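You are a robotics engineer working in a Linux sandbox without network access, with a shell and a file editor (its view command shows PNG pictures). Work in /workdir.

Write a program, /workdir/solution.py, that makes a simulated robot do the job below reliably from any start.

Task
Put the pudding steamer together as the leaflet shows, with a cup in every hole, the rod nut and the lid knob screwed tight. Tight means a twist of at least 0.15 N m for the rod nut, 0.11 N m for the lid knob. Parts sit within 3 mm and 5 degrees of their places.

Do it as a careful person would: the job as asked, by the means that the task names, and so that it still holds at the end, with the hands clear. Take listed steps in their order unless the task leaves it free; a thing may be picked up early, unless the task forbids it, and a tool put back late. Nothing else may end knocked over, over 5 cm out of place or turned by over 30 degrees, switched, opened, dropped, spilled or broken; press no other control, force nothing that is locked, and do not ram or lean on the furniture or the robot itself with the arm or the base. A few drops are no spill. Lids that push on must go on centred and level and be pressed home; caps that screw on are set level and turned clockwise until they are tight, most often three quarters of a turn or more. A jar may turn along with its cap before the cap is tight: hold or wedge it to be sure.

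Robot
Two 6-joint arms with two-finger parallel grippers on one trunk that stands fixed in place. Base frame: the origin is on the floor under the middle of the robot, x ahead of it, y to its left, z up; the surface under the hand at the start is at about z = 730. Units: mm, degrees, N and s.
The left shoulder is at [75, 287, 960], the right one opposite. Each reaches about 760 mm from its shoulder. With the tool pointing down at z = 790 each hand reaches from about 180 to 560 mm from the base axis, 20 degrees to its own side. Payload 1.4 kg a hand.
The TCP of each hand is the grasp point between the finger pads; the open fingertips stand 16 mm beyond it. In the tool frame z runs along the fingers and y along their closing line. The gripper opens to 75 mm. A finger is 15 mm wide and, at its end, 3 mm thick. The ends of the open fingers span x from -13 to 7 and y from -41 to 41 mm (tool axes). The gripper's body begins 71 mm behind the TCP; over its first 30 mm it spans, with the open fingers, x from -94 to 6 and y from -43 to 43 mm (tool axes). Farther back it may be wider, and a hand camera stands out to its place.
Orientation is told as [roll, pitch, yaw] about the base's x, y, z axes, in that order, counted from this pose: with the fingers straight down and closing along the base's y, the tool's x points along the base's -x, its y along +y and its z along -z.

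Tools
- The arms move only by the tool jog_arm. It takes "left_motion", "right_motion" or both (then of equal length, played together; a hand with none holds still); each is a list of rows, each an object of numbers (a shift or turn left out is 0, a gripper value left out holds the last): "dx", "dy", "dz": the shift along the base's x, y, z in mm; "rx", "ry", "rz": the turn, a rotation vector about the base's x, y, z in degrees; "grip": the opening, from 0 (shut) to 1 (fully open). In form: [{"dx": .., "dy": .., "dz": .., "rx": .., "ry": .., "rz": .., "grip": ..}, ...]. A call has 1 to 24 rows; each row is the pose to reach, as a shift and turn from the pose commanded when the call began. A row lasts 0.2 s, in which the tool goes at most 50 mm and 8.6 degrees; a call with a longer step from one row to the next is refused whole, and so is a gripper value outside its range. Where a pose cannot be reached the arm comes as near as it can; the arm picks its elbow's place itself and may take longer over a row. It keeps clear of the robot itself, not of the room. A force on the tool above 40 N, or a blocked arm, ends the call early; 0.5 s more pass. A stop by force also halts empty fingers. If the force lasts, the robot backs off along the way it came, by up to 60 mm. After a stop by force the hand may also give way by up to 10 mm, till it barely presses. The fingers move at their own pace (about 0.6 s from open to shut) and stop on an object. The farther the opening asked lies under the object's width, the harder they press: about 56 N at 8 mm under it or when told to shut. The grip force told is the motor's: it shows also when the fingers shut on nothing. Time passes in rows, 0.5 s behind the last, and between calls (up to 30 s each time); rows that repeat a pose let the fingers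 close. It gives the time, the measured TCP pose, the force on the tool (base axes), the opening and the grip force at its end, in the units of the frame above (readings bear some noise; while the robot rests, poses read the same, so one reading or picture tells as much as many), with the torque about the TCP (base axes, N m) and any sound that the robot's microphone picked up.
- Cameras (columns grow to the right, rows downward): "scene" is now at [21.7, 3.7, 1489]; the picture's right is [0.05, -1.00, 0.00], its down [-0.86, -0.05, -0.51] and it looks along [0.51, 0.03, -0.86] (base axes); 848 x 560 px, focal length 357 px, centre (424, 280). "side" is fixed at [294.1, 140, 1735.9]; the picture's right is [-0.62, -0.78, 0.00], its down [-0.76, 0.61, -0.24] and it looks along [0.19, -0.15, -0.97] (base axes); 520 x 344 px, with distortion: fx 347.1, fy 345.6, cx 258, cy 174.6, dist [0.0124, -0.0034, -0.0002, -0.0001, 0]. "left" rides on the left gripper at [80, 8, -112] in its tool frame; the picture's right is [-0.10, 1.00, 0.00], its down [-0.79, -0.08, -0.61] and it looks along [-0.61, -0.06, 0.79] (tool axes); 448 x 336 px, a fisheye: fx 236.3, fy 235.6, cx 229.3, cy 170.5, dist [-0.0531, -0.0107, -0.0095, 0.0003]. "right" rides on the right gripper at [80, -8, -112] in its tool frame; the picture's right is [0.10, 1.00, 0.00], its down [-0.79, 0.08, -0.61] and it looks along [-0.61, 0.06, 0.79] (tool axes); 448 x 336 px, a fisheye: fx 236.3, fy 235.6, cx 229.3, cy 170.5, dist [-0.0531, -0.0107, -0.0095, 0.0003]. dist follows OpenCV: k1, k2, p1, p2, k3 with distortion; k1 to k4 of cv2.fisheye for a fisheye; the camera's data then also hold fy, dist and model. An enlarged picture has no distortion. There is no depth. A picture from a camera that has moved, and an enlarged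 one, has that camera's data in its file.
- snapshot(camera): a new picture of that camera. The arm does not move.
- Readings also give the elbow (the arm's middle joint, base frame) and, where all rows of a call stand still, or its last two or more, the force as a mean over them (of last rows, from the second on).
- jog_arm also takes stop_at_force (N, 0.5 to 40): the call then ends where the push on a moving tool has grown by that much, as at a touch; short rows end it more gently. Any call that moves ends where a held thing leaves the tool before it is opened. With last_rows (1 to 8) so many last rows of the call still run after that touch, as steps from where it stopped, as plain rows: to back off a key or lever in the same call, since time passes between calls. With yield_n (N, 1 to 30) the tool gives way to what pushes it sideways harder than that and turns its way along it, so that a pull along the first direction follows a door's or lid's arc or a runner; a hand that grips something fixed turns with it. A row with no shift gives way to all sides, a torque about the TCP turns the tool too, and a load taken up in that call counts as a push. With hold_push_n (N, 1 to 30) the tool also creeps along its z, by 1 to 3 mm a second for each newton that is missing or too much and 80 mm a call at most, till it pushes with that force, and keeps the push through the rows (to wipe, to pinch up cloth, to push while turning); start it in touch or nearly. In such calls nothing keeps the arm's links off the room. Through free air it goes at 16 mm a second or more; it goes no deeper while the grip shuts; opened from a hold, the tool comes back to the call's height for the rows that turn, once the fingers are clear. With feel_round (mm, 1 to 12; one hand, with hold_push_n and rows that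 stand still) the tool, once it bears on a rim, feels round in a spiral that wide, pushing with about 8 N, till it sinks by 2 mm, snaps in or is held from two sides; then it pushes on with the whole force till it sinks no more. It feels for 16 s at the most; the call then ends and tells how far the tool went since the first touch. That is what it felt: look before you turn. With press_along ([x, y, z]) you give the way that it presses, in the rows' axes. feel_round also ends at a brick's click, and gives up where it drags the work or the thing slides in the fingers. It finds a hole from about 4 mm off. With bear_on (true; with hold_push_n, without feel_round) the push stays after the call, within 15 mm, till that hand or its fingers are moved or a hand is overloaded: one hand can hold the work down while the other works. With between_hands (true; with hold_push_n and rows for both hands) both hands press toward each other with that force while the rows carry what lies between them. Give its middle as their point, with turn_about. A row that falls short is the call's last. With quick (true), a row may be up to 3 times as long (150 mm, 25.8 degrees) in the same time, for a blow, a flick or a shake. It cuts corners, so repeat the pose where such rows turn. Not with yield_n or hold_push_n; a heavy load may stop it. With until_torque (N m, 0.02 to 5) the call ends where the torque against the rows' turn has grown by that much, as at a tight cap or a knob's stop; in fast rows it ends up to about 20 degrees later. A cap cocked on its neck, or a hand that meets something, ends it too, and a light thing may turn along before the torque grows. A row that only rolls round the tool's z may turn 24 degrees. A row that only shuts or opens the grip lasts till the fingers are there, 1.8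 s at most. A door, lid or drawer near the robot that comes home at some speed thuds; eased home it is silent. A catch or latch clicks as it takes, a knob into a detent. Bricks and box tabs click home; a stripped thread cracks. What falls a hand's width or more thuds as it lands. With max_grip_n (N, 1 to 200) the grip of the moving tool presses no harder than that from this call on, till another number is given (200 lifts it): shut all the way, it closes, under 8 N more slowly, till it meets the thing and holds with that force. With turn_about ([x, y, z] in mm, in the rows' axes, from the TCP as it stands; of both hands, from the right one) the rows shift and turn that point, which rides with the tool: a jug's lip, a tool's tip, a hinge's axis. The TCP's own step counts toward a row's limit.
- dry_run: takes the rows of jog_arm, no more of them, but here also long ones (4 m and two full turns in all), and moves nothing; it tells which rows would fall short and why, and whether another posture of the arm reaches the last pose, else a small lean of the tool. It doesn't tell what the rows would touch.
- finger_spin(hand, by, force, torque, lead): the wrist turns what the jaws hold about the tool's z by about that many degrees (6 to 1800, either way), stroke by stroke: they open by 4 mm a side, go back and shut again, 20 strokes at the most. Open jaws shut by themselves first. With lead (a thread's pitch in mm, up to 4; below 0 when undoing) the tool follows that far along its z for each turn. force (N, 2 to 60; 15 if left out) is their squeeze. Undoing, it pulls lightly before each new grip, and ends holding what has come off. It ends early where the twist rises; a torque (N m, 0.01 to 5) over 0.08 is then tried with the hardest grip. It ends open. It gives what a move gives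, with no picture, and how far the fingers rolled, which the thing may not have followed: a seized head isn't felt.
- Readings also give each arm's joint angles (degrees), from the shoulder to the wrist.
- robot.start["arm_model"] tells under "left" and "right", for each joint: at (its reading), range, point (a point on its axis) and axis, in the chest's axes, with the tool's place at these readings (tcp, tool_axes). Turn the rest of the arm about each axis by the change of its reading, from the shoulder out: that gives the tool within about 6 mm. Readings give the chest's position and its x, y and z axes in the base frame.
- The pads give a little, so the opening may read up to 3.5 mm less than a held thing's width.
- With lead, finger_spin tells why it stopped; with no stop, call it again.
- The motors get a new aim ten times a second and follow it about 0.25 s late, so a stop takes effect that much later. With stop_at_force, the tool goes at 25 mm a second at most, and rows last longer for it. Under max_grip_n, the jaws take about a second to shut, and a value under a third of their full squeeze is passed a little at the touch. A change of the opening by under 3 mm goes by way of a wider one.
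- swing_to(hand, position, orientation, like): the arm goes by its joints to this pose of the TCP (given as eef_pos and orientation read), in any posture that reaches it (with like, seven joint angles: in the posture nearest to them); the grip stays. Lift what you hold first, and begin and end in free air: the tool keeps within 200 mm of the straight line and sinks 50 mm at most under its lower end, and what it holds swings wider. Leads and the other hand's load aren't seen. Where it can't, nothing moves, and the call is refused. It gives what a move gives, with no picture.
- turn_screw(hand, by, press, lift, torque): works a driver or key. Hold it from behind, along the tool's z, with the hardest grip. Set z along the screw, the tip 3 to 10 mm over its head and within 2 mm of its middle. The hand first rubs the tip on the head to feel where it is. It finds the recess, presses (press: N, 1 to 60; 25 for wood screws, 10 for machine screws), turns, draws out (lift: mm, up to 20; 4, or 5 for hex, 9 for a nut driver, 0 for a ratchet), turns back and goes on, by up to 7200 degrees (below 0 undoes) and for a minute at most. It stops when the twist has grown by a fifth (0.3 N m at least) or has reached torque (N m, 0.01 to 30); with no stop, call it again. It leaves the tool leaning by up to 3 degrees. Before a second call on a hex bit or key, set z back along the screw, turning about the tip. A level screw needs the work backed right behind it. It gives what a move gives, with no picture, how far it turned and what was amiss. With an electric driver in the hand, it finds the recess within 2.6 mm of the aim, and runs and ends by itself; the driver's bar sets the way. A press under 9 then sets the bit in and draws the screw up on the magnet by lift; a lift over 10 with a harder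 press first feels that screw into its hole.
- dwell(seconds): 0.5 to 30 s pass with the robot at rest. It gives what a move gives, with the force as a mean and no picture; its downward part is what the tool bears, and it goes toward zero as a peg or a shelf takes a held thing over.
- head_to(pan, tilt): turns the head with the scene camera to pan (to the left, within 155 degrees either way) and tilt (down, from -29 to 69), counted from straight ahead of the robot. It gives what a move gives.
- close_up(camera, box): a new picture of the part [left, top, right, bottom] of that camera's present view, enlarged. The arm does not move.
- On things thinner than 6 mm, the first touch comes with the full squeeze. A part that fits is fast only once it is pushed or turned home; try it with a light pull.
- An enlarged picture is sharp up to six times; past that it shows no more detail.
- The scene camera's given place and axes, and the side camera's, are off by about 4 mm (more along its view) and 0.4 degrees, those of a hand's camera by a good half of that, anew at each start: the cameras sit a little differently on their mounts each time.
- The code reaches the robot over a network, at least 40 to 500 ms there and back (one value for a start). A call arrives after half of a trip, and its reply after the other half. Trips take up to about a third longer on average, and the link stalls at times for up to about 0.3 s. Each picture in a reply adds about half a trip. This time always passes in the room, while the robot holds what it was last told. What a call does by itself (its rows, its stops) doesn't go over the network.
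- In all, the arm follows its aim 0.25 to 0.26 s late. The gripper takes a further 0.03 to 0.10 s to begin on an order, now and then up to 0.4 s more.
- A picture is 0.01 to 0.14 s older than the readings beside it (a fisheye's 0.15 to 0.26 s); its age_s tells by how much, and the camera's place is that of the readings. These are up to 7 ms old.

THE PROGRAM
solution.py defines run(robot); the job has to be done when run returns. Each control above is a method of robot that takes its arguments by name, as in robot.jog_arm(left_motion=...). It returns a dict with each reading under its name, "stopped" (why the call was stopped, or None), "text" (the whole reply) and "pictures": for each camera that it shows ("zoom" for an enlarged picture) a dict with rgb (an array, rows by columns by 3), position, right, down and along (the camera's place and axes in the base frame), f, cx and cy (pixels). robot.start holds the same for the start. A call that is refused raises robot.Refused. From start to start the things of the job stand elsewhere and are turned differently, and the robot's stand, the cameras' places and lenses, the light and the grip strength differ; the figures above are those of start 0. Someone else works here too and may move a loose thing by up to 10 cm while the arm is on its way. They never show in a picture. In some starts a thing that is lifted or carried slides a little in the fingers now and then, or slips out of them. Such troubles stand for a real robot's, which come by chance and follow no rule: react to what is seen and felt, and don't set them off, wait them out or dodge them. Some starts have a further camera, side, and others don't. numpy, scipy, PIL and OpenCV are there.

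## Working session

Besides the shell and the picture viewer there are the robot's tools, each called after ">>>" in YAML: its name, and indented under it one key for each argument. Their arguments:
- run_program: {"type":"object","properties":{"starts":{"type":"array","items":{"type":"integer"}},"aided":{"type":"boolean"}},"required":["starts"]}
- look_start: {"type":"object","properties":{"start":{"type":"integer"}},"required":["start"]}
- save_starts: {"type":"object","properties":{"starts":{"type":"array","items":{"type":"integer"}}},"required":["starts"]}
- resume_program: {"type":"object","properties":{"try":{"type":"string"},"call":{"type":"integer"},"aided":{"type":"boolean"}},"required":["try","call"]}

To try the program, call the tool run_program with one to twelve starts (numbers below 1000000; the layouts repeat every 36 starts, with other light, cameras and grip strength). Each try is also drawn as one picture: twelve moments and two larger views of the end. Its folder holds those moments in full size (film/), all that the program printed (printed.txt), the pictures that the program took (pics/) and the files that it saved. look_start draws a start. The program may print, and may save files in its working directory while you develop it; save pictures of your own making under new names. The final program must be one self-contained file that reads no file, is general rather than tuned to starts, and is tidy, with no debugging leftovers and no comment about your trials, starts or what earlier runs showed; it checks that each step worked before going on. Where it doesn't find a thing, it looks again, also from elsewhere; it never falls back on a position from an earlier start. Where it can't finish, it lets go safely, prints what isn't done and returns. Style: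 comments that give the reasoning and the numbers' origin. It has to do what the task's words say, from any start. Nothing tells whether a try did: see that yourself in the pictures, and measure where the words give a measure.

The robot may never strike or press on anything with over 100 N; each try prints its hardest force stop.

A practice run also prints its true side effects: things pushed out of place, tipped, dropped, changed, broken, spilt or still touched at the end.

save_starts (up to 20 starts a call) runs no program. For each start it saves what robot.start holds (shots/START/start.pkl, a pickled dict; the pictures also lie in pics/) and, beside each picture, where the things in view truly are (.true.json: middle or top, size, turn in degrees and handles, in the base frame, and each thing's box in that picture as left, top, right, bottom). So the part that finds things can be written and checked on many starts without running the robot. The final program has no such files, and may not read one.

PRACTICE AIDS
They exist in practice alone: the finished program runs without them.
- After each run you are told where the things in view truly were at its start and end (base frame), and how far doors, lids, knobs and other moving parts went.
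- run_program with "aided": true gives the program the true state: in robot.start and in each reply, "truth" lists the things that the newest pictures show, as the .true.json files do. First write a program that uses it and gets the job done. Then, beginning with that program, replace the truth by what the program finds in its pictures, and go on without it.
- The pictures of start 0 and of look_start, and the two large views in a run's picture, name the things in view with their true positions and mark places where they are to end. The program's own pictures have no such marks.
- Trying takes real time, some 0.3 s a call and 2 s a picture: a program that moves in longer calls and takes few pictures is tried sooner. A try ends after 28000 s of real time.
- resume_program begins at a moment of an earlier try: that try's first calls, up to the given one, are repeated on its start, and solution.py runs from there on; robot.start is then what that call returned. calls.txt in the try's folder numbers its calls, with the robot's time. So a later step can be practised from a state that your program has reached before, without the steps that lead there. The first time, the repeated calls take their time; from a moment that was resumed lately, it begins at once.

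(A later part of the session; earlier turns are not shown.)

```bash
cd /workdir && cat src/s7_planner.py
```

```text
# ======================================================================================
# Planning: which arm pinches a part, from which side, and by way of which spot if it
# lies on its side or cannot go straight to its seat.
# ======================================================================================

PINCH = np.array([1.0, 0.0, 9.0])  # the middle of the pads' ends, in the tool's axes; they reach 8 mm deeper

HOVER = 25.0  # from this height over the first gate, the camera sees past the held part
RUN_UP = 12.0  # a travel ends this far above the place where the hand is to land
FIRST_TURN = 90.0  # a threaded part is turned this far before it is first let go

# A way to take a part: its pose in the tool's axes and, on a detour, where it is let go and how it then rests.
Move = namedtuple("Move", "cost arm hold goal rest", defaults=(None, None))


def cheapest(options, *checks):
    """Options, given with a cost, in the order of their full cost. Each check adds to it, and runs only when it matters."""
    heap = [(cost, index, 0, option) for index, (cost, option) in enumerate(options)]
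    heapq.heapify(heap)
    while heap and heap[0][0] < np.inf:
        cost, index, passed, option = heapq.heappop(heap)
        if passed == len(checks):
            yield cost, option
        else:
            heapq.heappush(heap, (cost + checks[passed](option), index, passed + 1, option))


def standing(part):
    return lean_of(part.pose) < 45


def way_off(part):
    """The way along which the fingers come and go: the part's own axis, unless it lies on its side."""
    axis = part.pose[:3, 2]
    return axis * np.sign(axis[2]) if abs(axis[2]) > 0.7 else UP


def pinching(point, axes):
    return pose(axes, point - axes @ PINCH)


def headroom(part, tool):
    """How far the fingers must be drawn back from this pose to clear the part's top by 8 mm."""
    return (part.skin() @ way_off(part)).max() - carry(tool, PINCH) @ way_off(part) + 16


def upright_pitch(hold):
    """The tool's pitch at which a part that is held like this stands upright."""
    return np.degrees(np.arctan2(-hold[0, 2], -hold[2, 2]))


def wide_opening(name):
    return min(HANDLING[name].width + 16, 66)


def narrow_opening(name):
    return HANDLING[name].width + 8


class Planner:
    def __init__(self, scene, arms):
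        self.scene, self.arms = scene, arms
        self.attempt, self.failures = None, []  # the last grip as (arm, part's name, tool's axes), and those that ended in trouble

    def strain(self, arm, tool, opening, rise, way=UP, spare=(), reserve=True):
        """The cost of a pose and of the way down to it: none with 5 mm of room, endless without room or out of reach.
        A plan keeps some of both in reserve, as the part will sit a little differently in the fingers."""
        top = shifted(tool, rise * way)
        if not arm.reaches(tool, top, margin=3 if reserve else 0.5):
            return np.inf
        points = carry(tool, Gripper(opening).points())
        points = np.concatenate([points + height * way for height in (0, 12, 30)])
        room = self.scene.distance(points, spare)
        if room <= (0 if reserve else -3):
            return np.inf
        stretched = not arm.reaches(shifted(top, 10 * unit(top[:3, 3] - arm.shoulder)), margin=5)
        return 2 * max(0, 5 - room) + 3 * np.clip(5 - self.scene.room_beside(points), 0, 5) + 4 * stretched + 5 * self.blind(arm, tool)

    def blind(self, arm, tool):
        """Whether the robot's own shelf hides what is between the fingers from the hand's camera."""
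        return self.scene.room_at_robot(carry(tool, np.linspace(arm.mount[:3, 3], [25, 0, 16], 30))) < 2

    def distrust(self, arm, name, axes):
        """The cost of a grip's being like those that ended in trouble, so that the next try goes another way."""
        return sum(1 + 3 * np.exp(-(length(turn_of(axes @ failed.T)) / 25) ** 2)
                   for *which, failed in self.failures if which == [arm, name])

    @staticmethod
    def awkwardness(arm, point, yaw, pitch):
        """An arm is surest near its shoulder, with its hand pointing away from it and a little forward."""
        return abs(pitch - 12) / 8 + abs(wrap(yaw - heading(point - arm.shoulder))) / 30 + level_distance(point, arm.shoulder) / 200

    def grips(self, part, *checks):
        """The ways to pinch a part, the easiest first, as (cost, (arm, hold))."""
        lean, way, height = lean_of(part.pose), way_off(part), HANDLING[part.name].height
        lying = 45 <= lean <= 135
        if lean >= 45:  # on its side or on its head, a part is pinched farther from its top
            height = min(height, part.shape.height - (4.5 if lying else 10))
        options = []
        for arm, pitch, lift in itertools.product(self.arms, range(-35, 56, 5), (0, 3)):
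            if lying:
                yaws = heading(part.pose[:3, 2]) + np.array([0, 180])
            else:
                yaws = heading(part.place() - arm.shoulder) + np.arange(-105, 106, 15)
            for yaw in yaws:
                tool = pinching(part.place(height) + lift * way, swing(UP, way) @ tool_axes(yaw, pitch))
                cost = self.awkwardness(arm, part.place(), yaw, pitch) + lift + self.distrust(arm, part.name, tool[:3, :3])
                options.append((cost, (arm, inverse(tool) @ part.pose)))

        def strain(option):
            tool = part.pose @ inverse(option[1])
            return self.strain(option[0], tool, wide_opening(part.name), max(35, headroom(part, tool) + RUN_UP), way, [part])

        return cheapest(options, strain, *checks)

    def delivery(self, arm, hold, seat, spare=(), reserve=True):
        """The cost of bringing a part that is held like this to its seat, and the turn it should have there."""
        place, sweep = seat.place(), FIRST_TURN * (seat.name in THREADS)
        ahead = heading(place - arm.shoulder) - heading(inverse(hold)[:3, 1]) + 90 + sweep / 2  # the tool then points outward
        yaws = ahead + np.arange(-90, 91, 15) if seat.yaws() is None else seat.yaws()

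        def strain(yaw):
            first, last = (pose(rz(angle), place) @ inverse(hold) for angle in (yaw, yaw - sweep))
            if not arm.reaches(last, margin=3 if reserve else 0.5):
                return np.inf
            return self.strain(arm, first, narrow_opening(seat.name), HANDLING[seat.name].gates[0][0] + HOVER + RUN_UP, UP, spare, reserve)

        return next(cheapest([(abs(wrap(yaw - ahead)) / 30, yaw) for yaw in yaws], strain), (np.inf, None))

    def direct(self, part, seat):
        """The best move straight to the seat, or None."""
        known = {}

        def delivery(option):
            arm, hold = option
            key = (arm, *np.round(hold[:3, 2:] if seat.yaws() is None else hold, 2).ravel())  # a round part's turn is all one
            if key not in known:
                known[key] = self.delivery(arm, hold, seat, [part])[0] + level_distance(seat.place(), arm.shoulder) / 200
            return known[key]

        return next((Move(cost, *option) for cost, option in self.grips(part, delivery)), None) if standing(part) else None

    def spots(self, arm, name, spare):
        """Free places on the board for a part, well apart, each with a cost: they should be roomy and handy for the arm."""
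        radius, others = SHAPES[name].radius, [self.scene.board] + [part for part in self.scene.parts if part not in spare]
        margin = min(radius + 25, 70)
        options, found = [], []
        for point in level_grid(self.scene.board.pose, margin - BOARD_HALF[0], BOARD_HALF[0] - margin, BOARD_HALF[1] - margin, 20.0).reshape(-1, 3):
            rim = point + [radius * toward(angle) + height * UP for angle in range(0, 360, 30) for height in (5, 24)]
            room = min(part.distance(np.r_[rim, [point + 5 * UP]]) for part in others)
            if room > 12:
                options.append((abs(level_distance(point, arm.shoulder) - 400) / 50 + max(0, 45 - room) / 10, point))
        for cost, point in cheapest(options):
            if all(level_distance(point, other) > 50 for _, other in found):
                found.append((cost, point))
        return found[:12]

    def set_downs(self, arm, name, hold, spots, lying, spare=()):
        """Ways to put a held part down, upright or on its side, the easiest first.
        Let go at up to half its tipping angle, a small part rocks upright."""
        shape = SHAPES[name]
        upright = upright_pitch(hold)
        tipping = np.degrees(np.arctan2(shape.outline[1, 0], 0.55 * shape.height))
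        leans = [] if lying else [(0, 0)]
        if name in LEANS:
            leans += [(LEANS[name][0], 0), (95, 3)] if lying else [(tipping / 4, 1), (tipping / 2, 2)]
        options = []
        for (lean, extra), (cost, spot), aside in itertools.product(leans, spots, range(-90, 91, 30)):
            yaw, pitch = heading(spot - arm.shoulder) + aside, upright - np.sign(upright) * lean
            if -40 < pitch < 56:
                final = upright - np.sign(upright) * LEANS[name][0] if lying else upright
                goal, rest = (resting(shape, tool_axes(yaw, angle) @ hold[:3, :3], spot) for angle in (pitch, final))
                options.append((cost + extra + self.awkwardness(arm, spot, yaw, pitch), (goal, rest)))

        def strain(option):
            return self.strain(arm, option[0] @ inverse(hold), wide_opening(name), 45, spare=spare)

        return (Move(cost, arm, hold, *option) for cost, option in cheapest(options, strain))

    def detour(self, part, seat, steps=1):
        """The first of so many moves that end with the part upright on a spot from which it can go to its seat, or None."""
        spots = {arm: self.spots(arm, part.name, [part]) for arm in self.arms}

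        def moves(cost, arm, hold):
            return (move._replace(cost=cost + move.cost) for move in self.set_downs(arm, part.name, hold, spots[arm], steps > 1, [part]))

        start, tried = part.pose, set()
        try:
            for move in heapq.merge(*(moves(cost, *option) for cost, option in self.grips(part)), key=lambda move: move.cost):
                key = tuple(np.round(move.rest[:3, 2:], 1).ravel())
                if key not in tried:
                    tried.add(key)
                    part.pose = move.rest
                    onward = self.detour(part, seat, steps - 1) if steps > 1 else self.direct(part, seat)
                    part.pose = start
                    if onward:
                        return move._replace(cost=move.cost + onward.cost)
                    if len(tried) > 8:
                        break
        finally:
            part.pose = start
        return None

    def choose(self, seat):
        """The part to take next for a seat, and how. One that has got into the pan is in the way, and goes first."""
        parts = [part for part in self.scene.loose() if part.name == seat.name]
        if not parts:
            raise Trouble(f"a {seat.name} has not been found")
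        parts = [part for part in parts if self.scene.in_pan(part)] or parts
        moves = [(move, part) for part in parts for move in [self.direct(part, seat)] if move]
        for steps, part in itertools.product((1, 2), sorted(parts, key=lambda part: lean_of(part.pose))):
            if any(move.cost < 20 * steps for move, _ in moves):  # each set-down on a detour adds about this much
                break
            moves += [(move, part) for move in [self.detour(part, seat, steps)] if move]
        if not moves:
            self.scene.ruled_out += [(part.name, part.middle()) for part in parts]  # perhaps it is a mirage
            raise Trouble(f"no arm can bring the {seat.name} to its seat")
        return min(moves, key=lambda entry: entry[0].cost)

    def strokes(self, part):
        """The arm, the pitch and the half of the sweep for turning a threaded part."""
        point = part.place(HANDLING[part.name].height)

        def strain(option):
            arm, pitch, half = option
            tools = [pinching(point, tool_axes(heading(point - arm.shoulder) + aside, pitch)) for aside in np.linspace(-half, half, 5)]
            return self.distrust(arm, part.name, tools[-1][:3, :3]) + max(
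                self.strain(arm, tool, wide_opening(part.name), 42, spare=[part]) for tool in tools)

        options = [((70 - half) / 8 + abs(pitch - 12) / 8 + level_distance(point, arm.shoulder) / 200, (arm, pitch, half))
                   for arm, pitch, half in itertools.product(self.arms, range(0, 51, 5), range(70, 20, -10))]
        for _, option in cheapest(options, strain):
            return option
        raise Trouble(f"no arm can turn the {part.name}")

    def pull(self):
        """How far to slide the pan, clear of the other parts, so that it is handy for both arms. Beyond
        540 mm from its shoulder a hand has to lean so far forward that it hardly gets over the pan's rim."""
        pan, board = self.scene.one("pan"), self.scene.board
        body = np.r_[pan.skin(), carry(pan.pose, pan.shape.edges[:, PLACE])]

        def cost(shift):
            near, far = sorted(level_distance(pan.place() + shift, arm.shoulder) for arm in self.arms)
            return max(0, near - 510) + 0.3 * max(0, far - 560) + 0.1 * length(shift) + 15 * (length(shift) > 0)

        def blocked(shift):
            points = np.concatenate([body + share * shift for share in np.linspace(0, 1, 1 + int(length(shift) / 8))[1:]] or [body])
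            on_board = (abs(carry(inverse(board.pose), pan.place() + shift)[:2]) < BOARD_HALF - 60).all()
            clear = all(part.distance(points) > min(12, part.distance(body) - 1) for part in [board] + self.scene.loose())
            return 0 if length(shift) == 0 or (on_board and clear) else np.inf

        shifts = [np.array([x, y, 0.0]) for x in range(-240, 1, 10) for y in range(-150, 151, 10)]
        return next(cheapest([(cost(shift), shift) for shift in shifts], blocked))[1]
```

```bash
cd /workdir && cat src/s6_scene.py
```

```text
# ======================================================================================
# What is known of the table: where each part lies, and which seats have been filled.
# ======================================================================================

# The leaflet's steps in order: a part, the part that carries it, and where its underside rests on that one.
# A cup hangs in its hole by its shoulder, which is 19.8 mm above its bottom.
LEAFLET = ([("footed tier", "pan", (0, 0, 2.4))] + [("cup", "footed tier", (*hole, 25.7 - 19.8)) for hole in HOLES]
           + [("tube", "footed tier", (0, 0, 25.7)), ("flat tier", "footed tier", (0, 0, 65.7))]
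           + [("cup", "flat tier", (*hole, 2.2 - 19.8)) for hole in HOLES]
           + [("nut", "footed tier", (0, 0, 81.7)), ("lid", "pan", (0, 0, 34)), ("knob", "lid", (0, 0, 87.6))])

# Where a part is pinched (the height on its axis, its width there) and with how many N. The fingertips stay
# 1 to 2 mm above the plate under the flat tier's hub, the dome under the lid's stud, and the plate round a
# cup in its hole. Gates are the narrow places on its way down: their height over the seat, and the play there.
Handling = namedtuple("Handling", "height width squeeze gates")
HANDLING = {"footed tier": Handling(80, 8, 200, [(45, 4), (8, 1.5)]), "cup": Handling(31, 50, 15, [(20, 2)]),
            "tube": Handling(27, 16, 20, [(67.7, 0.8)]), "flat tier": Handling(12, 16, 200, [(27.7, 0.8)]),
            "nut": Handling(12, 24.5, 25, [(11.7, 0.6)]), "lid": Handling(96.5, 6, 200, [(68, 3), (11.3, 1)]),
            "knob": Handling(18, 32, 25, [(10.4, 0.6)])}

# A threaded part's pitch, the push that keeps it on the thread, and the twist asked for. Whatever carries it turns
# along in the pan once it is tight, so the hand pins that down: each N of firm push holds about 0.01 N m.
Thread = namedtuple("Thread", "pitch push firm_push twist")
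THREADS = {"nut": Thread(1.25, 4, 23, 0.15), "knob": Thread(1.0, 3, 17, 0.11)}


def yaw_of(part):
    return heading(part.pose[:3, 0])


class Seat:
    """The place of one part in the steamer."""

    def __init__(self, scene, name, base, point):
        self.scene, self.name, self.base, self.point = scene, name, base, point
        self.part, self.done = None, False  # a threaded part is in its seat before that step is done

    def place(self):
        return carry(self.scene.one(self.base).pose, self.point)

    def target(self):
        """Where to aim. The flat tier turns at a touch, so a cup aimed a little beside its hole brings it back
        into line with the tier below: 1.5 degrees ahead of that, as the nut will drag it by so much."""
        base, angle = self.scene.one(self.base), 0
        if self.base == "flat tier":
            angle = np.clip(wrap(yaw_of(self.scene.one("footed tier")) + 1.5 - yaw_of(base), 120), -3, 3)
        return carry(base.pose @ pose(rz(angle)), self.point)

    def yaws(self):
        """The turns that the part may have, if any matter: the leaflet shows the tiers' holes over each other."""
        return yaw_of(self.scene.one(self.base)) + np.array([0, 120, 240]) if self.name == "flat tier" else None

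    def fill(self, part):
        """Note a part as fitted if it sits level here; a threaded one need only be on its thread."""
        handling, threaded = HANDLING[self.name], self.name in THREADS
        off = part.place(handling.height) - self.place() - handling.height * UP
        if length(off[:2]) > 4.5 or off[2] > (handling.gates[0][0] - 1 if threaded else 3) or lean_of(part.pose) > 4:
            return False
        # The pan leaves the footed tier and the lid some play; everything else is centred by what carries it.
        part.pose = pose(rz(yaw_of(part)), self.place() + off * [self.base == "pan", self.base == "pan", threaded])
        part.doubt, self.part, self.done = KNOWN, part, not threaded
        return True

    def vacate(self):
        self.part, self.done = None, False


class Scene:
    def __init__(self, link):
        self.link, self.camera, self.board = link, None, None
        self.parts = []  # all that are at rest; a part in the fingers is not among them
        self.clutter = None  # where other things stand beside the board
        self.seats = [Seat(self, *step) for step in LEAFLET]
        self.ruled_out = []  # names and places of parts that the head seemed to see, and a hand did not
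        self.last_held = None  # the name of the part that was picked up last

    def one(self, name):
        for part in self.parts:
            if part.name == name:
                return part
        raise Trouble(f"the {name} has not been found")

    def load_of(self, base):
        """A part with all that has been fitted to it."""
        return [base] + [rider for seat in self.seats if seat.part and seat.base == base.name for rider in self.load_of(seat.part)]

    def move_load(self, base, frame):
        """Give a part this pose; what is fitted to it goes along."""
        change = frame @ np.linalg.inv(base.pose)
        for part in self.load_of(base):
            part.pose = change @ part.pose

    def stack(self):
        return [rider for part in self.parts if part.name == "pan" for rider in self.load_of(part)]

    def loose(self):
        stack = self.stack()
        return [part for part in self.parts if part not in stack]

    def play(self, scale=1.0):
        """How the pan and the parts in it may have slid and turned at a touch. What is hidden is taken to have stayed:
        of the tiers, only the upper one shows its turn, and the nut ties the lower one to it."""
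        fitted = {part.name for part in self.stack()}
        doubts = {"pan": (1, 1), "lid": (1, 0)} if "lid" in fitted else {"pan": (1, 1), "footed tier": (1.5, 2)}
        if "flat tier" in fitted and "nut" not in fitted:
            doubts.update({"footed tier": (1.5, 0), "flat tier": (0, 2)})
        return [Freedom(self.load_of(self.one(name)), scale * np.array([shift, shift, 0, 0, 0, angle]))
                for name, (shift, angle) in doubts.items() if name in fitted]

    def in_pan(self, part):
        pan = self.one("pan")
        return bool(level_distance(part.middle(), pan.place()) < pan.shape.radius)

    # ---- room ----

    def ground(self, points, margin=1.0):
        """The height of what lies under these points: the board, the table, or nothing in front of it."""
        local = carry(inverse(self.board.pose), points)
        on_board = (abs(local[..., :2]) < BOARD_HALF + margin).all(-1)
        return np.where(on_board, TABLE + BOARD_THICKNESS, np.where(local[..., 0] < -BOARD_HALF[0] - 85, 0, TABLE))

    @staticmethod
    def room_at_robot(points):
        """How near points come to the robot itself, as dry_run and the pictures tell it: a shelf, the trunk and two posts."""
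        x, y, z = points.T
        return min(np.maximum(x - 170, z - 860).min(), x.min() - 115, np.hypot(x - 60, abs(y) - 300).min() - 70)

    def distance(self, points, spare=()):
        """How near points come to anything. The surfaces' heights are known best, and count 2 mm farther."""
        least = min((points[:, 2] - self.ground(points)).min() + 2, self.room_at_robot(points))
        return min([least] + [part.distance(points) for part in [self.board] + self.parts if part not in spare])

    def room_beside(self, points):
        """How near points come to the things beside the board. Their height is not seen; a tray's or a pile of cloth's is taken."""
        return np.maximum(self.clutter.query(points[:, :2], distance_upper_bound=20)[0] - 3, points[:, 2] - TABLE - 52).min()

    def highest(self, start, end, reach):
        """The top of the highest thing within reach of the way from start to end."""
        way = np.linspace(start[:2], end[:2], 20)
        return max([TABLE + 60] + [part.skin()[:, 2].max() for part in self.parts
                                   if np.linalg.norm(way - part.middle()[:2], axis=1).min() < reach + part.shape.radius])

    # ---- looking with the head ----

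    def head_picture(self):
        """An enlarged picture of the board and its surroundings. The first one also tells how the camera really leans."""
        wide = Picture(self.link.snapshot("scene"))
        camera = self.camera or Body(wide.pose)
        board = find_board(wide, camera)
        region = [level_grid(shifted(board.pose, height * UP), -260, 200, 380, 20.0).reshape(-1, 3) for height in (-12, 80)]
        picture = mosaic(self.link, wide, camera, np.concatenate(region))
        freedoms = [Freedom([board], [3, 3, 0, 0, 0, 0.5])] + ([] if self.camera else [Freedom([camera], [0, 0, 5, 0.4, 0.4, 0])])
        fit = Fit([picture], camera, [board], freedoms).search().refine()
        board.pose, camera.pose = fit.pose_of(board), fit.pose_of(camera)
        self.board, self.camera = board, camera
        return picture

    def find_turn(self, pictures, camera, doubt):
        """Find how the tiers have turned in the pan: they turn along with the nut once it is tight."""
        tier = self.one("footed tier")
        pivot, trials = tier.place(), []
        for angle in range(-110, 10, 5):
            parts = [Body(turned(part.pose, rz(angle), pivot), part.name) for part in self.load_of(tier)]
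            fit = Fit(pictures, camera, parts, [Freedom(parts, [doubt, doubt, 0, 0, 0, 2])], [self.one("pan")]).search().refine((3, 2))
            trials.append((sum(fit.support(part) * fit.count(part) for part in parts), angle + 2 * fit.state[-1]))
        self.move_load(tier, turned(tier.pose, rz(max(trials)[1]), pivot))

    def follow_stack(self, picture):
        """Bring the pan and what is in it up to date. Returns the seats in which the part is no longer seen."""
        stack, pan = self.stack(), self.one("pan")
        if Fit([picture], self.camera, stack, self.play(2.5)).search().refine().support(pan) < 0.5:
            for found in Survey(self, picture, self.camera, []).search(["pan"]):
                self.move_load(pan, pose(rz(yaw_of(pan) + wrap(yaw_of(found) - yaw_of(pan), 180)), found.place()))
        if any(part.name == "nut" for part in stack) and not any(part.name == "lid" for part in stack):
            self.find_turn([picture], self.camera, 2.5)
        fit = Fit([picture], self.camera, stack, self.play(2.5), minor=[Freedom([part], part.doubt) for part in stack]).search().refine()
        for part in stack:
            part.pose = fit.pose_of(part, minor=False)
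        return [seat for seat in self.seats if seat.part and len(self.load_of(seat.part)) == 1
                and fit.count(seat.part) > 60 and fit.support(seat.part) < 0.3]

    def search_stack(self, picture, name, everywhere):
        """Look for a part that has come to rest on the steamer: level or askew in an empty seat, or else anywhere on top.
        A part in a seat meets over 70 % of its edges, and an empty seat under 60 %."""
        stack, pan = self.stack(), self.one("pan")

        def tried(frame, doubt):
            part = Body(frame, name)
            fit = Fit([picture], self.camera, [part], [Freedom([part], doubt, part.middle())], stack).search().refine()
            part.pose, part.doubt = fit.pose_of(part), np.array([1.5, 1.5, 1.5, 2, 2, 2])
            return fit.support(part) * min(1, fit.count(part) / 60), part

        found = [(0, None, None)]
        for seat in self.seats:
            if seat.name == name and not seat.part and any(part.name == seat.base for part in stack):
                for yaw, rise in itertools.product(range(0, PERIODS.get(name, 1), 15), np.arange(0, HANDLING[name].gates[0][0] + 5, 7)):
                    frame = pose(rz(yaw), seat.place() + rise * UP)
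                    merit, part = tried(frame, [1, 1, 3, 0, 0, 5 * (name in PERIODS)])
                    found += [(merit + 0.08, part, seat), (*tried(frame, [4, 4, 3, 8, 8, 5 * (name in PERIODS)]), seat)]
        if everywhere and name in LEANS:
            guesses = []
            for point, lean in itertools.product(level_grid(pan.pose, -60, 61, 60.5, 20.0).reshape(-1, 3), (0, *LEANS[name][:2])):
                for way in range(0, 360 if lean % 180 else 1, 30):
                    part = Body(resting(SHAPES[name], rz(way) @ ry(lean), point), name)
                    while min(other.distance(part.skin()) for other in stack) < -1:
                        part.pose = shifted(part.pose, 4 * UP)
                    fit = Fit([picture], self.camera, [part], [Freedom([part], [5, 5, 0, 0, 0, 0])], stack)
                    fit.draw()
                    guesses.append((fit.score(RANDOM.uniform(-2, 2, (80, 2)), 3, 0.3).max() * min(1, fit.count(part) / 60), part.pose))
            for _, frame in sorted(guesses, key=lambda entry: -entry[0])[:25]:
                merit, part = tried(frame, [6, 6, 3, 12, 12, 12])
                found.append((merit - 0.05, part, None))
        merit, part, seat = max(found, key=lambda entry: entry[0])
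        if merit > (0.6 if everywhere else 0.72) and not any(level_distance(part.middle(), place) < 10 for _, place in self.ruled_out):
            self.parts.append(part)
            if seat:
                seat.fill(part)

    def missing(self, held=()):
        names = [part.name for part in self.parts + list(held)]
        return [name for name, count in STOCK.items() for _ in range(count - names.count(name))]

    def survey(self, held):
        """Find all parts anew but those that are held; the arms must be out of the head's view."""
        picture = self.head_picture()
        doubted = self.follow_stack(picture) if self.stack() else []
        survey = Survey(self, picture, self.camera, self.stack())
        for part in self.loose():
            survey.confirm(part)
        self.parts = list(survey.known)
        if self.last_held in self.missing(held) and self.stack():
            self.search_stack(picture, self.last_held, everywhere=False)
        for part in survey.search(self.missing(held) + [seat.name for seat in doubted]):
            if part.name not in self.missing(held):  # one too many: it has been knocked out of its seat
                seat = next(seat for seat in doubted if seat.part and seat.name == part.name)
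                self.parts.remove(seat.part)
                seat.vacate()
            self.parts.append(part)
        self.clutter = KDTree(survey.clutter()[:, :2])
        if self.last_held in self.missing(held) and self.stack():
            self.search_stack(picture, self.last_held, everywhere=True)
```

```bash
cd /workdir && cat src/head.txt src/s1_geometry.py src/s2_parts.py
```

```text
"""Puts the pudding steamer together as its leaflet shows.

The leaflet's order: the footed tier into the pan, three cups, the spacer tube, the flat tier, three
more cups, the rod nut screwed tight, the lid, and the lid knob screwed tight.

The head's camera finds the parts. The arms' readings are far coarser than the fits between the parts,
so the hand's camera measures the part and its seat before each touch, and checks the result after it.
Whatever goes wrong raises Trouble; the hands then draw back, everything is found anew, and the job
goes on from what is seen.
"""

import heapq
import itertools
from collections import namedtuple

import cv2
import numpy as np
from scipy.spatial import KDTree

# ======================================================================================
# Geometry. Poses are 4 x 4 matrices; lengths are in mm and angles in degrees.
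# ======================================================================================

UP = np.array([0.0, 0.0, 1.0])
DOWN = np.diag([-1.0, 1.0, -1.0])  # the tool's axes at orientation [0, 0, 0]
RANDOM = np.random.default_rng(0)


class Trouble(Exception):
    """A step did not work; the message says what was seen or felt."""


def turn(vector):
    """Rotation matrix of a rotation vector."""
    return cv2.Rodrigues(np.radians(np.asarray(vector, float)))[0]


def turn_of(matrix):
    """Rotation vector of a rotation matrix."""
    return np.degrees(cv2.Rodrigues(np.ascontiguousarray(matrix))[0].ravel())


def rx(angle):
    return turn([angle, 0, 0])


def ry(angle):
    return turn([0, angle, 0])


def rz(angle):
    return turn([0, 0, angle])


def pose(rotation=np.eye(3), place=(0, 0, 0)):
    result = np.eye(4)
    result[:3, :3], result[:3, 3] = rotation, place
    return result


def inverse(frame):
    return pose(frame[:3, :3].T, -frame[:3, :3].T @ frame[:3, 3])


def carry(frame, points):
    """Points given in a frame, told in that frame's parent."""
    return np.asarray(points, float) @ frame[:3, :3].T + frame[:3, 3]


def shifted(frame, shift):
    return pose(frame[:3, :3], frame[:3, 3] + shift)


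def turned(frame, rotation, pivot):
    return pose(rotation @ frame[:3, :3], rotation @ (frame[:3, 3] - pivot) + pivot)


def nudged(frame, step, pivot=None):
    """A pose after a step of three shifts and three turns, the turns about the pivot."""
    return shifted(turned(frame, turn(step[3:]), frame[:3, 3] if pivot is None else pivot), step[:3])


def step_between(start, end):
    return np.r_[end[:3, 3] - start[:3, 3], turn_of(end[:3, :3] @ start[:3, :3].T)]


def length(vector):
    return float(np.linalg.norm(vector))


def unit(vectors):
    return vectors / (np.linalg.norm(vectors, axis=-1, keepdims=True) + 1e-12)


def heading(vector):
    return float(np.degrees(np.arctan2(vector[1], vector[0])))


def toward(angle):
    """The level unit vector with this heading."""
    return rz(angle)[:, 0]


def wrap(angle, period=360.0):
    return (angle + period / 2) % period - period / 2


def level_distance(start, end):
    return length((end - start)[:2])


def lean_of(frame):
    """The angle between a pose's z axis and the vertical."""
    return float(np.degrees(np.arccos(np.clip(frame[2, 2], -1, 1))))


def swing(start, end):
    """The shortest rotation that takes one unit vector to another."""
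    axis = np.cross(start, end)
    return turn(unit(axis) * np.degrees(np.arctan2(length(axis), start @ end)))


def tool_axes(yaw, pitch):
    """The tool's axes with the closing line level and the fingers pitched forward from straight down."""
    return rz(yaw) @ ry(-pitch) @ DOWN


# ======================================================================================
# The steamer's parts. Each is a solid of revolution with its origin in the middle of its
# underside; the sizes were measured on the parts in enlarged pictures.
# ======================================================================================

TABLE = 730.0  # the height of the surface, as given
BOARD_THICKNESS = 12.0
BOARD_HALF = np.array([170.0, 319.5])

# Columns of an edge point: where it is, the way its edge runs, the way into the face it bounds,
# a point just off the surface for testing sight, whether that face is the brighter side (+1),
# the darker (-1) or either (0), and by how many mm the drawing may be off.
PLACE, TANGENT, INWARD, PROBE, SHADE, SLACK = slice(0, 3), slice(3, 6), slice(6, 9), slice(9, 12), 12, 13


def edge_rows(place, tangent, inward, probe, shade, slack):
    columns = np.broadcast_arrays(place, tangent, inward, place + probe)
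    return np.c_[np.hstack(columns), np.tile([shade, slack], (len(place), 1))]


def ring(radius, height, kind, shade=0, slack=0.1, centre=(0, 0)):
    """A circular edge: round a face that looks up ("top"), a hole in one ("hole"), or a wall's lower end ("foot")."""
    angles = np.linspace(0, 2 * np.pi, int(np.clip(10 * np.sqrt(radius) - 8, 6, 80)), endpoint=False)
    out = np.stack([np.cos(angles), np.sin(angles), 0 * angles], 1)
    inward, probe = {"top": (-out, 0.5 * UP), "hole": (out, 0.5 * UP), "foot": (UP, 0.5 * out)}[kind]
    return edge_rows([*centre, height] + radius * out, np.cross(UP, out), inward, probe, shade, slack)


def line(start, end, inward, shade=0, slack=0.1, spacing=3.0):
    start, end = np.array(start, float), np.array(end, float)
    count = max(2, int(length(end - start) / spacing))
    places = start + (np.arange(count)[:, None] + 0.5) / count * (end - start)
    return edge_rows(places, unit(end - start), inward, 0.5 * UP - 0.5 * np.array(inward), shade, slack)


def rectangle(near, far, half_width, height, **style):
    """The outline of a level face that runs along x."""
    corners = np.array([[near, -half_width, height], [far, -half_width, height],
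                        [far, half_width, height], [near, half_width, height]])
    return np.concatenate([line(a, b, np.cross(UP, unit(b - a)), **style)
                           for a, b in zip(corners, np.roll(corners, -1, 0))])


class Shape:
    """A turned shape: its outline as (radius, height), its edges, and walls whose contours show.
    Upright posts, each as (x, y, radius, height), stand for what is not round."""

    def __init__(self, outline, edges, walls=(), holes=(), dome=(), feet=(), posts=()):
        self.outline, self.edges = np.array(outline, float), np.concatenate(edges)
        self.walls, self.holes, self.dome, self.posts = walls, holes, np.array(dome, float), posts
        self.radius, self.height = self.outline.max(0)
        self.skin = np.concatenate([ring(*corner, "top")[:, PLACE] for corner in outline] + [np.reshape(feet, (-1, 3))])
        # A map, in mm by radius and height, of the distance to the shape with all under it filled in.
        solid = np.zeros((200, 150), np.uint8)
        for (r0, z0), (r1, z1) in zip(self.outline, self.outline[1:]):
            cv2.fillPoly(solid, [np.int32(np.round([(r0, 50), (r0, z0 + 50), (r1, z1 + 50), (r1, 50)]))], 1)
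        self.distances = cv2.distanceTransform(1 - solid, cv2.DIST_L2, 5) - cv2.distanceTransform(solid, cv2.DIST_L2, 5)

    def distance(self, points):
        """How far points (in the shape's axes) are from it; below zero inside, and true up to 50 mm."""
        radius, height = np.hypot(points[:, 0], points[:, 1]), points[:, 2]
        result = self.distances[np.clip(height + 50.5, 0, 199).astype(int), np.clip(radius + 0.5, 0, 149).astype(int)]
        for x, y, size, top in self.posts:
            result = np.minimum(result, np.maximum(np.hypot(points[:, 0] - x, points[:, 1] - y) - size, height - top))
        return result

    def edges_from(self, frame, eye):
        """All edge points, with the contours as they run when seen from the eye."""
        rows = [self.edges]
        local = carry(inverse(frame), eye)
        for (r0, z0), (r1, z1), shade, slack in self.walls:
            taper = (r1 - r0) / (z1 - z0)
            cosine = (r0 + taper * (local[2] - z0)) / (length(local[:2]) + 1e-9)
            if abs(cosine) < 1:
                for side in (-1, 1):
                    out = toward(heading(local) + side * np.degrees(np.arccos(cosine)))
                    rows.append(line(r0 * out + z0 * UP, r1 * out + z1 * UP, -out, shade, slack, 2.5))
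        for below, corner, above in zip(self.dome, self.dome[1:], self.dome[2:]):
            # A dome's contour runs where the slope below a corner and the slope above it face different ways.
            points = ring(*corner, "top", 0, 0.4)
            out, sight = -points[:, INWARD], local - points[:, PLACE]
            facing = [(out * sight).sum(1) * dz - sight[:, 2] * dr > 0 for dr, dz in (corner - below, above - corner)]
            points[:, INWARD] -= UP
            points[:, PROBE] += 0.5 * out
            rows.append(points[facing[0] != facing[1]])
        rows = np.concatenate(rows)
        axes = frame[:3, :3].T
        return np.c_[carry(frame, rows[:, PLACE]), rows[:, TANGENT] @ axes, rows[:, INWARD] @ axes,
                     carry(frame, rows[:, PROBE]), rows[:, SHADE:]]

    def hides(self, points, eye):
        """Whether the shape stands between each point and the eye (both in its own axes)."""
        rays, middle = eye - points, UP * self.height / 2 - points
        share = np.clip((rays * middle).sum(1) / (rays ** 2).sum(1), 0, 1)
        near = np.linalg.norm(middle - share[:, None] * rays, axis=1) < np.hypot(self.radius, self.height / 2)
        result = np.zeros(len(points), bool)
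        if not near.any():
            return result
        (x, y, z), (dx, dy, dz) = points[near].T[:, :, None], rays[near].T[:, :, None]
        (r0, z0), (r1, z1) = self.outline[:-1].T, self.outline[1:].T
        level = z0 == z1
        taper = (r1 - r0) / np.where(level, 1, z1 - z0)
        radius, growth = r0 + taper * (z - z0), taper * dz
        a, b, c = dx * dx + dy * dy - growth ** 2, x * dx + y * dy - radius * growth, x * x + y * y - radius ** 2
        with np.errstate(invalid="ignore", divide="ignore"):
            for sign in (-1, 1):
                t = np.where(level, (z0 - z) / dz, (-b + sign * np.sqrt(b * b - a * c)) / a)
                hit_x, hit_y, hit_z = x + t * dx, y + t * dy, z + t * dz
                reach = np.hypot(hit_x, hit_y)
                hit = (t > 0) & (t < 1) & np.where(level, (reach - r0) * (reach - r1) < 0, (hit_z - z0) * (hit_z - z1) < 0)
                for hole_x, hole_y in self.holes:
                    hit &= np.hypot(hit_x - hole_x, hit_y - hole_y) > HOLE_RADIUS
                result[near] |= hit.any(1)
        return result


class Board(Shape):
    """The board that the parts are laid out on; its origin is in the middle of its top."""

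    def hides(self, points, eye):
        crossing = points + (eye - points) * (points[:, 2:] / (points[:, 2:] - eye[2]))
        return (points[:, 2] < 0) & (abs(crossing[:, :2]) < BOARD_HALF).all(1)


HOLE_RADIUS = 21.8
HOLES = [41.0 * toward(angle)[:2] for angle in (0, 120, 240)]
STEAM_HOLES = [radius * toward(angle + side)[:2] for angle in (60, 180, 300)
               for radius, side in ((30, 0), (44, 0), (58, 0), (56, 14), (56, -14))]
DOME = [(75.9, 1), (74.2, 58.9), (71.1, 65.1), (64.3, 69.8), (55.6, 74.6), (42, 80.3), (22, 85.3), (3, 87.8)]


def plate_edges(height):
    return ([ring(69, height, "top", 1)] + [ring(HOLE_RADIUS, height, "hole", 1, centre=hole) for hole in HOLES]
            + [ring(2, height, "hole", 1, 0.2, hole) for hole in STEAM_HOLES])


def bore_edges(height):
    """The mouth of the tube or of the flat tier's hub: a bright face, a chamfer and the dark bore."""
    return [ring(8, height, "top", 1), ring(5.6, height, "hole", 1, 0.15), ring(4.4, height - 1.3, "hole", 1, 0.15)]


SHAPES = {
    "board": Board([(0, 0)], [rectangle(-BOARD_HALF[0], BOARD_HALF[0], BOARD_HALF[1], 0, slack=1.0, spacing=15)],
                   posts=[(-110, y, 5, 12) for y in (-142, -202)]),
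    "pan": Shape([(0, 0), (72, 0), (74, 32), (80, 34), (81, 45.3), (79, 45.3), (78, 34), (72, 34), (71, 2), (0, 2)],
                 [ring(81, 45.3, "top", 1, 0.3)] + [rectangle(*ends, 19.5, 29.5, slack=0.8) for ends in ((-103, -60), (60, 103))],
                 posts=[(x, y, 11, 30) for x in (-94, -80, 80, 94) for y in (-10, 10)]),
    "footed tier": Shape([(0, 23.7), (69, 23.7), (69, 25.7), (4, 25.7), (4, 92), (3, 93.4), (0, 93.4)],
                         plate_edges(25.7) + [ring(3, 93.4, "top", 1)], [((4, 28), (4, 91), 0, 0.1)], HOLES,
                         feet=[51 * toward(angle) for angle in (60, 180, 300)]),
    "flat tier": Shape([(4.4, 0), (69, 0), (69, 2.2), (8, 2.2), (8, 16), (5.6, 16), (4.4, 14.7), (4.4, 0)],
                       plate_edges(2.2) + bore_edges(16), [((8, 3), (8, 16), 0, 0.1)], HOLES),
    "cup": Shape([(0, 0), (16.6, 0), (21.2, 19.8), (24.7, 20), (24.7, 30), (25.5, 31.3), (23.9, 31.3), (23.9, 21), (20.4, 21),
                  (15.6, 1), (0, 1)],
                 [ring(25.6, 31.3, "top", 1, 0.2), ring(20.4, 21, "hole", 0, 0.2), ring(15.4, 1, "top", 0, 0.3),
                  ring(24.7, 20, "foot", 0, 0.4), ring(16.6, 0, "foot", 0, 0.4)],
                 [((16.6, 0), (21.2, 19.8), 0, 0.4), ((24.7, 20), (24.7, 30), 0, 0.4)]),
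    "tube": Shape([(4.4, 0), (8, 0), (8, 40), (5.6, 40), (4.4, 38.7), (4.4, 0)],
                  bore_edges(40) + [ring(8, 0, "foot")], [((8, 1), (8, 39), 0, 0.1)]),
    "nut": Shape([(4.1, 0), (9, 0), (9, 5), (12.4, 5), (12.4, 17), (11.5, 17.7), (4.1, 17.7), (4.1, 0)],
                 [ring(12.3, 17.2, "top", 1, 0.4), ring(4.1, 17.7, "hole", 1), ring(12.4, 5, "foot", 0, 0.4),
                  ring(9, 0, "foot", 0, 0.2)], [((12.5, 5), (12.5, 17), 0, 0.3), ((9, 0), (9, 5), 0, 0.2)]),
    # The lid's wall mirrors what is round it, so its edges there count for little.
    "lid": Shape(DOME + [(3, 96.8), (1.7, 98), (0, 98)], [ring(75.9, 1, "foot", 0, 2), ring(3, 87.8, "foot", 0, 0.2), ring(1.7, 98, "top")],
                 [(*DOME[:2], 0, 2), ((3, 88), (3, 96.8), 0, 0.1)], dome=DOME),
    "knob": Shape([(0, 0), (10.8, 0), (10.8, 12), (16, 14), (16, 24.2), (13.1, 27.2), (0, 27.2)],
                  [ring(13.1, 27.2, "top"), ring(16, 24.2, "top"), ring(16, 14, "foot", 0, 0.3),
                   ring(10.8, 0, "foot", 0, 0.3)], [((16, 14), (16, 24), 0, 0.1), ((10.8, 0), (10.8, 12), 0, 0.2)]),
}


def resting(shape, axes, spot):
    """The pose in which a shape with these axes just touches the surface, its middle over the spot."""
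    return pose(axes, spot - axes[:, 2] * [1, 1, 0] * shape.height / 2 - (shape.skin @ axes[2]).min() * UP)


class Gripper:
    """The gripper at one opening, in the tool's axes. A finger is a three-cornered plate: its edge on the
    camera's side is straight, its end 10 mm wide and 3 mm thick, and its far edge slants back at 45 degrees."""

    def __init__(self, opening):
        self.half = opening / 2

    @staticmethod
    def thickness(depth):
        return np.interp(depth, [-50, -10, 16], [24, 7.7, 2.9])

    def edges_from(self, frame, eye):
        """The fingers' outline as the hand's camera sees it; this is only used in the tool's axes."""
        rows = []
        for side in (-1, 1):
            tip, knee, root = ([5.5, side * (self.half + self.thickness(z)), z] for z in (16, -10, -30))
            across = np.array([0, side, 0])
            rows += [line(tip, knee, -across, -1, 0.2, 1.5), line(knee, root, -across, -1, 0.3, 1.5),
                     line([5.5, side * self.half, 16], tip, -UP, -1, 0.1, 0.5),
                     line([-4.5, side * self.half, 16], [-40, side * self.half, -20], across, -1, 0.3)]
        return np.concatenate(rows)

    def hides(self, points, eye):
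        """Whether a finger or the body, each grown by 1.5 mm, stands between each point and the eye."""
        blocks = [[((1, 0, 0), 7), ((0, 0, 1), 17.5), ((-1, 0, 1.1), 24), ((0, -side, 0), 1.5 - self.half),
                   ((0, side, 0.3), self.half + 9.2), ((0, 0, -1), 70)] for side in (-1, 1)]
        blocks.append([((1, 0, 0), 9), ((-1, 0, 0), 96), ((0, 1, 0), 65), ((0, -1, 0), 65), ((0, 0, 1), -56), ((0, 0, -1), 200)])
        result = np.zeros(len(points), bool)
        for block in blocks:
            normals, limits = (np.array(column, float) for column in zip(*block))
            rate = (eye - points) @ normals.T + 1e-9
            crossing = (limits - points @ normals.T) / rate
            result |= np.where(rate < 0, crossing, 0).max(1).clip(0) < np.where(rate > 0, crossing, 1).min(1).clip(None, 1)
        return result

    def points(self):
        """Points on the fingers, the body and the camera, for keeping clear of things."""
        rim = [(5.5, z) for z in range(16, -57, -8)] + [(-4.5 - s, 16 - s) for s in range(0, 45, 5)] + [(-64, -38), (-80, -48)]
        fingers = [(x, side * (self.half + outer * self.thickness(z)), z) for x, z in rim for side in (-1, 1) for outer in (0, 1)]
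        body = itertools.product((-94, -70, -45, -20, 6), (-50, -25, 0, 25, 50), (-58, -100))
        camera = itertools.product((65, 82, 99), (-22, 0, 22), (-100, -118, -136))
        return np.array(fingers + list(body) + list(camera), float)


KNOWN = np.array([0.4, 0.4, 0.2, 0.15, 0.15, 0.3])  # the doubt in the pose of a part at rest that has been seen well


class Body:
    """Anything with a pose; a part also has a name and a shape."""

    def __init__(self, frame, name=None, shape=None):
        self.pose, self.name, self.shape = frame, name, shape or SHAPES.get(name)
        self.doubt = KNOWN  # standard deviations of the pose: three shifts and three turns, in the base's axes

    def place(self, height=0.0):
        """The point on its axis at this height."""
        return carry(self.pose, height * UP)

    def middle(self):
        return self.place(self.shape.height / 2)

    def skin(self):
        return carry(self.pose, self.shape.skin)

    def distance(self, points):
        return self.shape.distance(carry(inverse(self.pose), points)).min()
```

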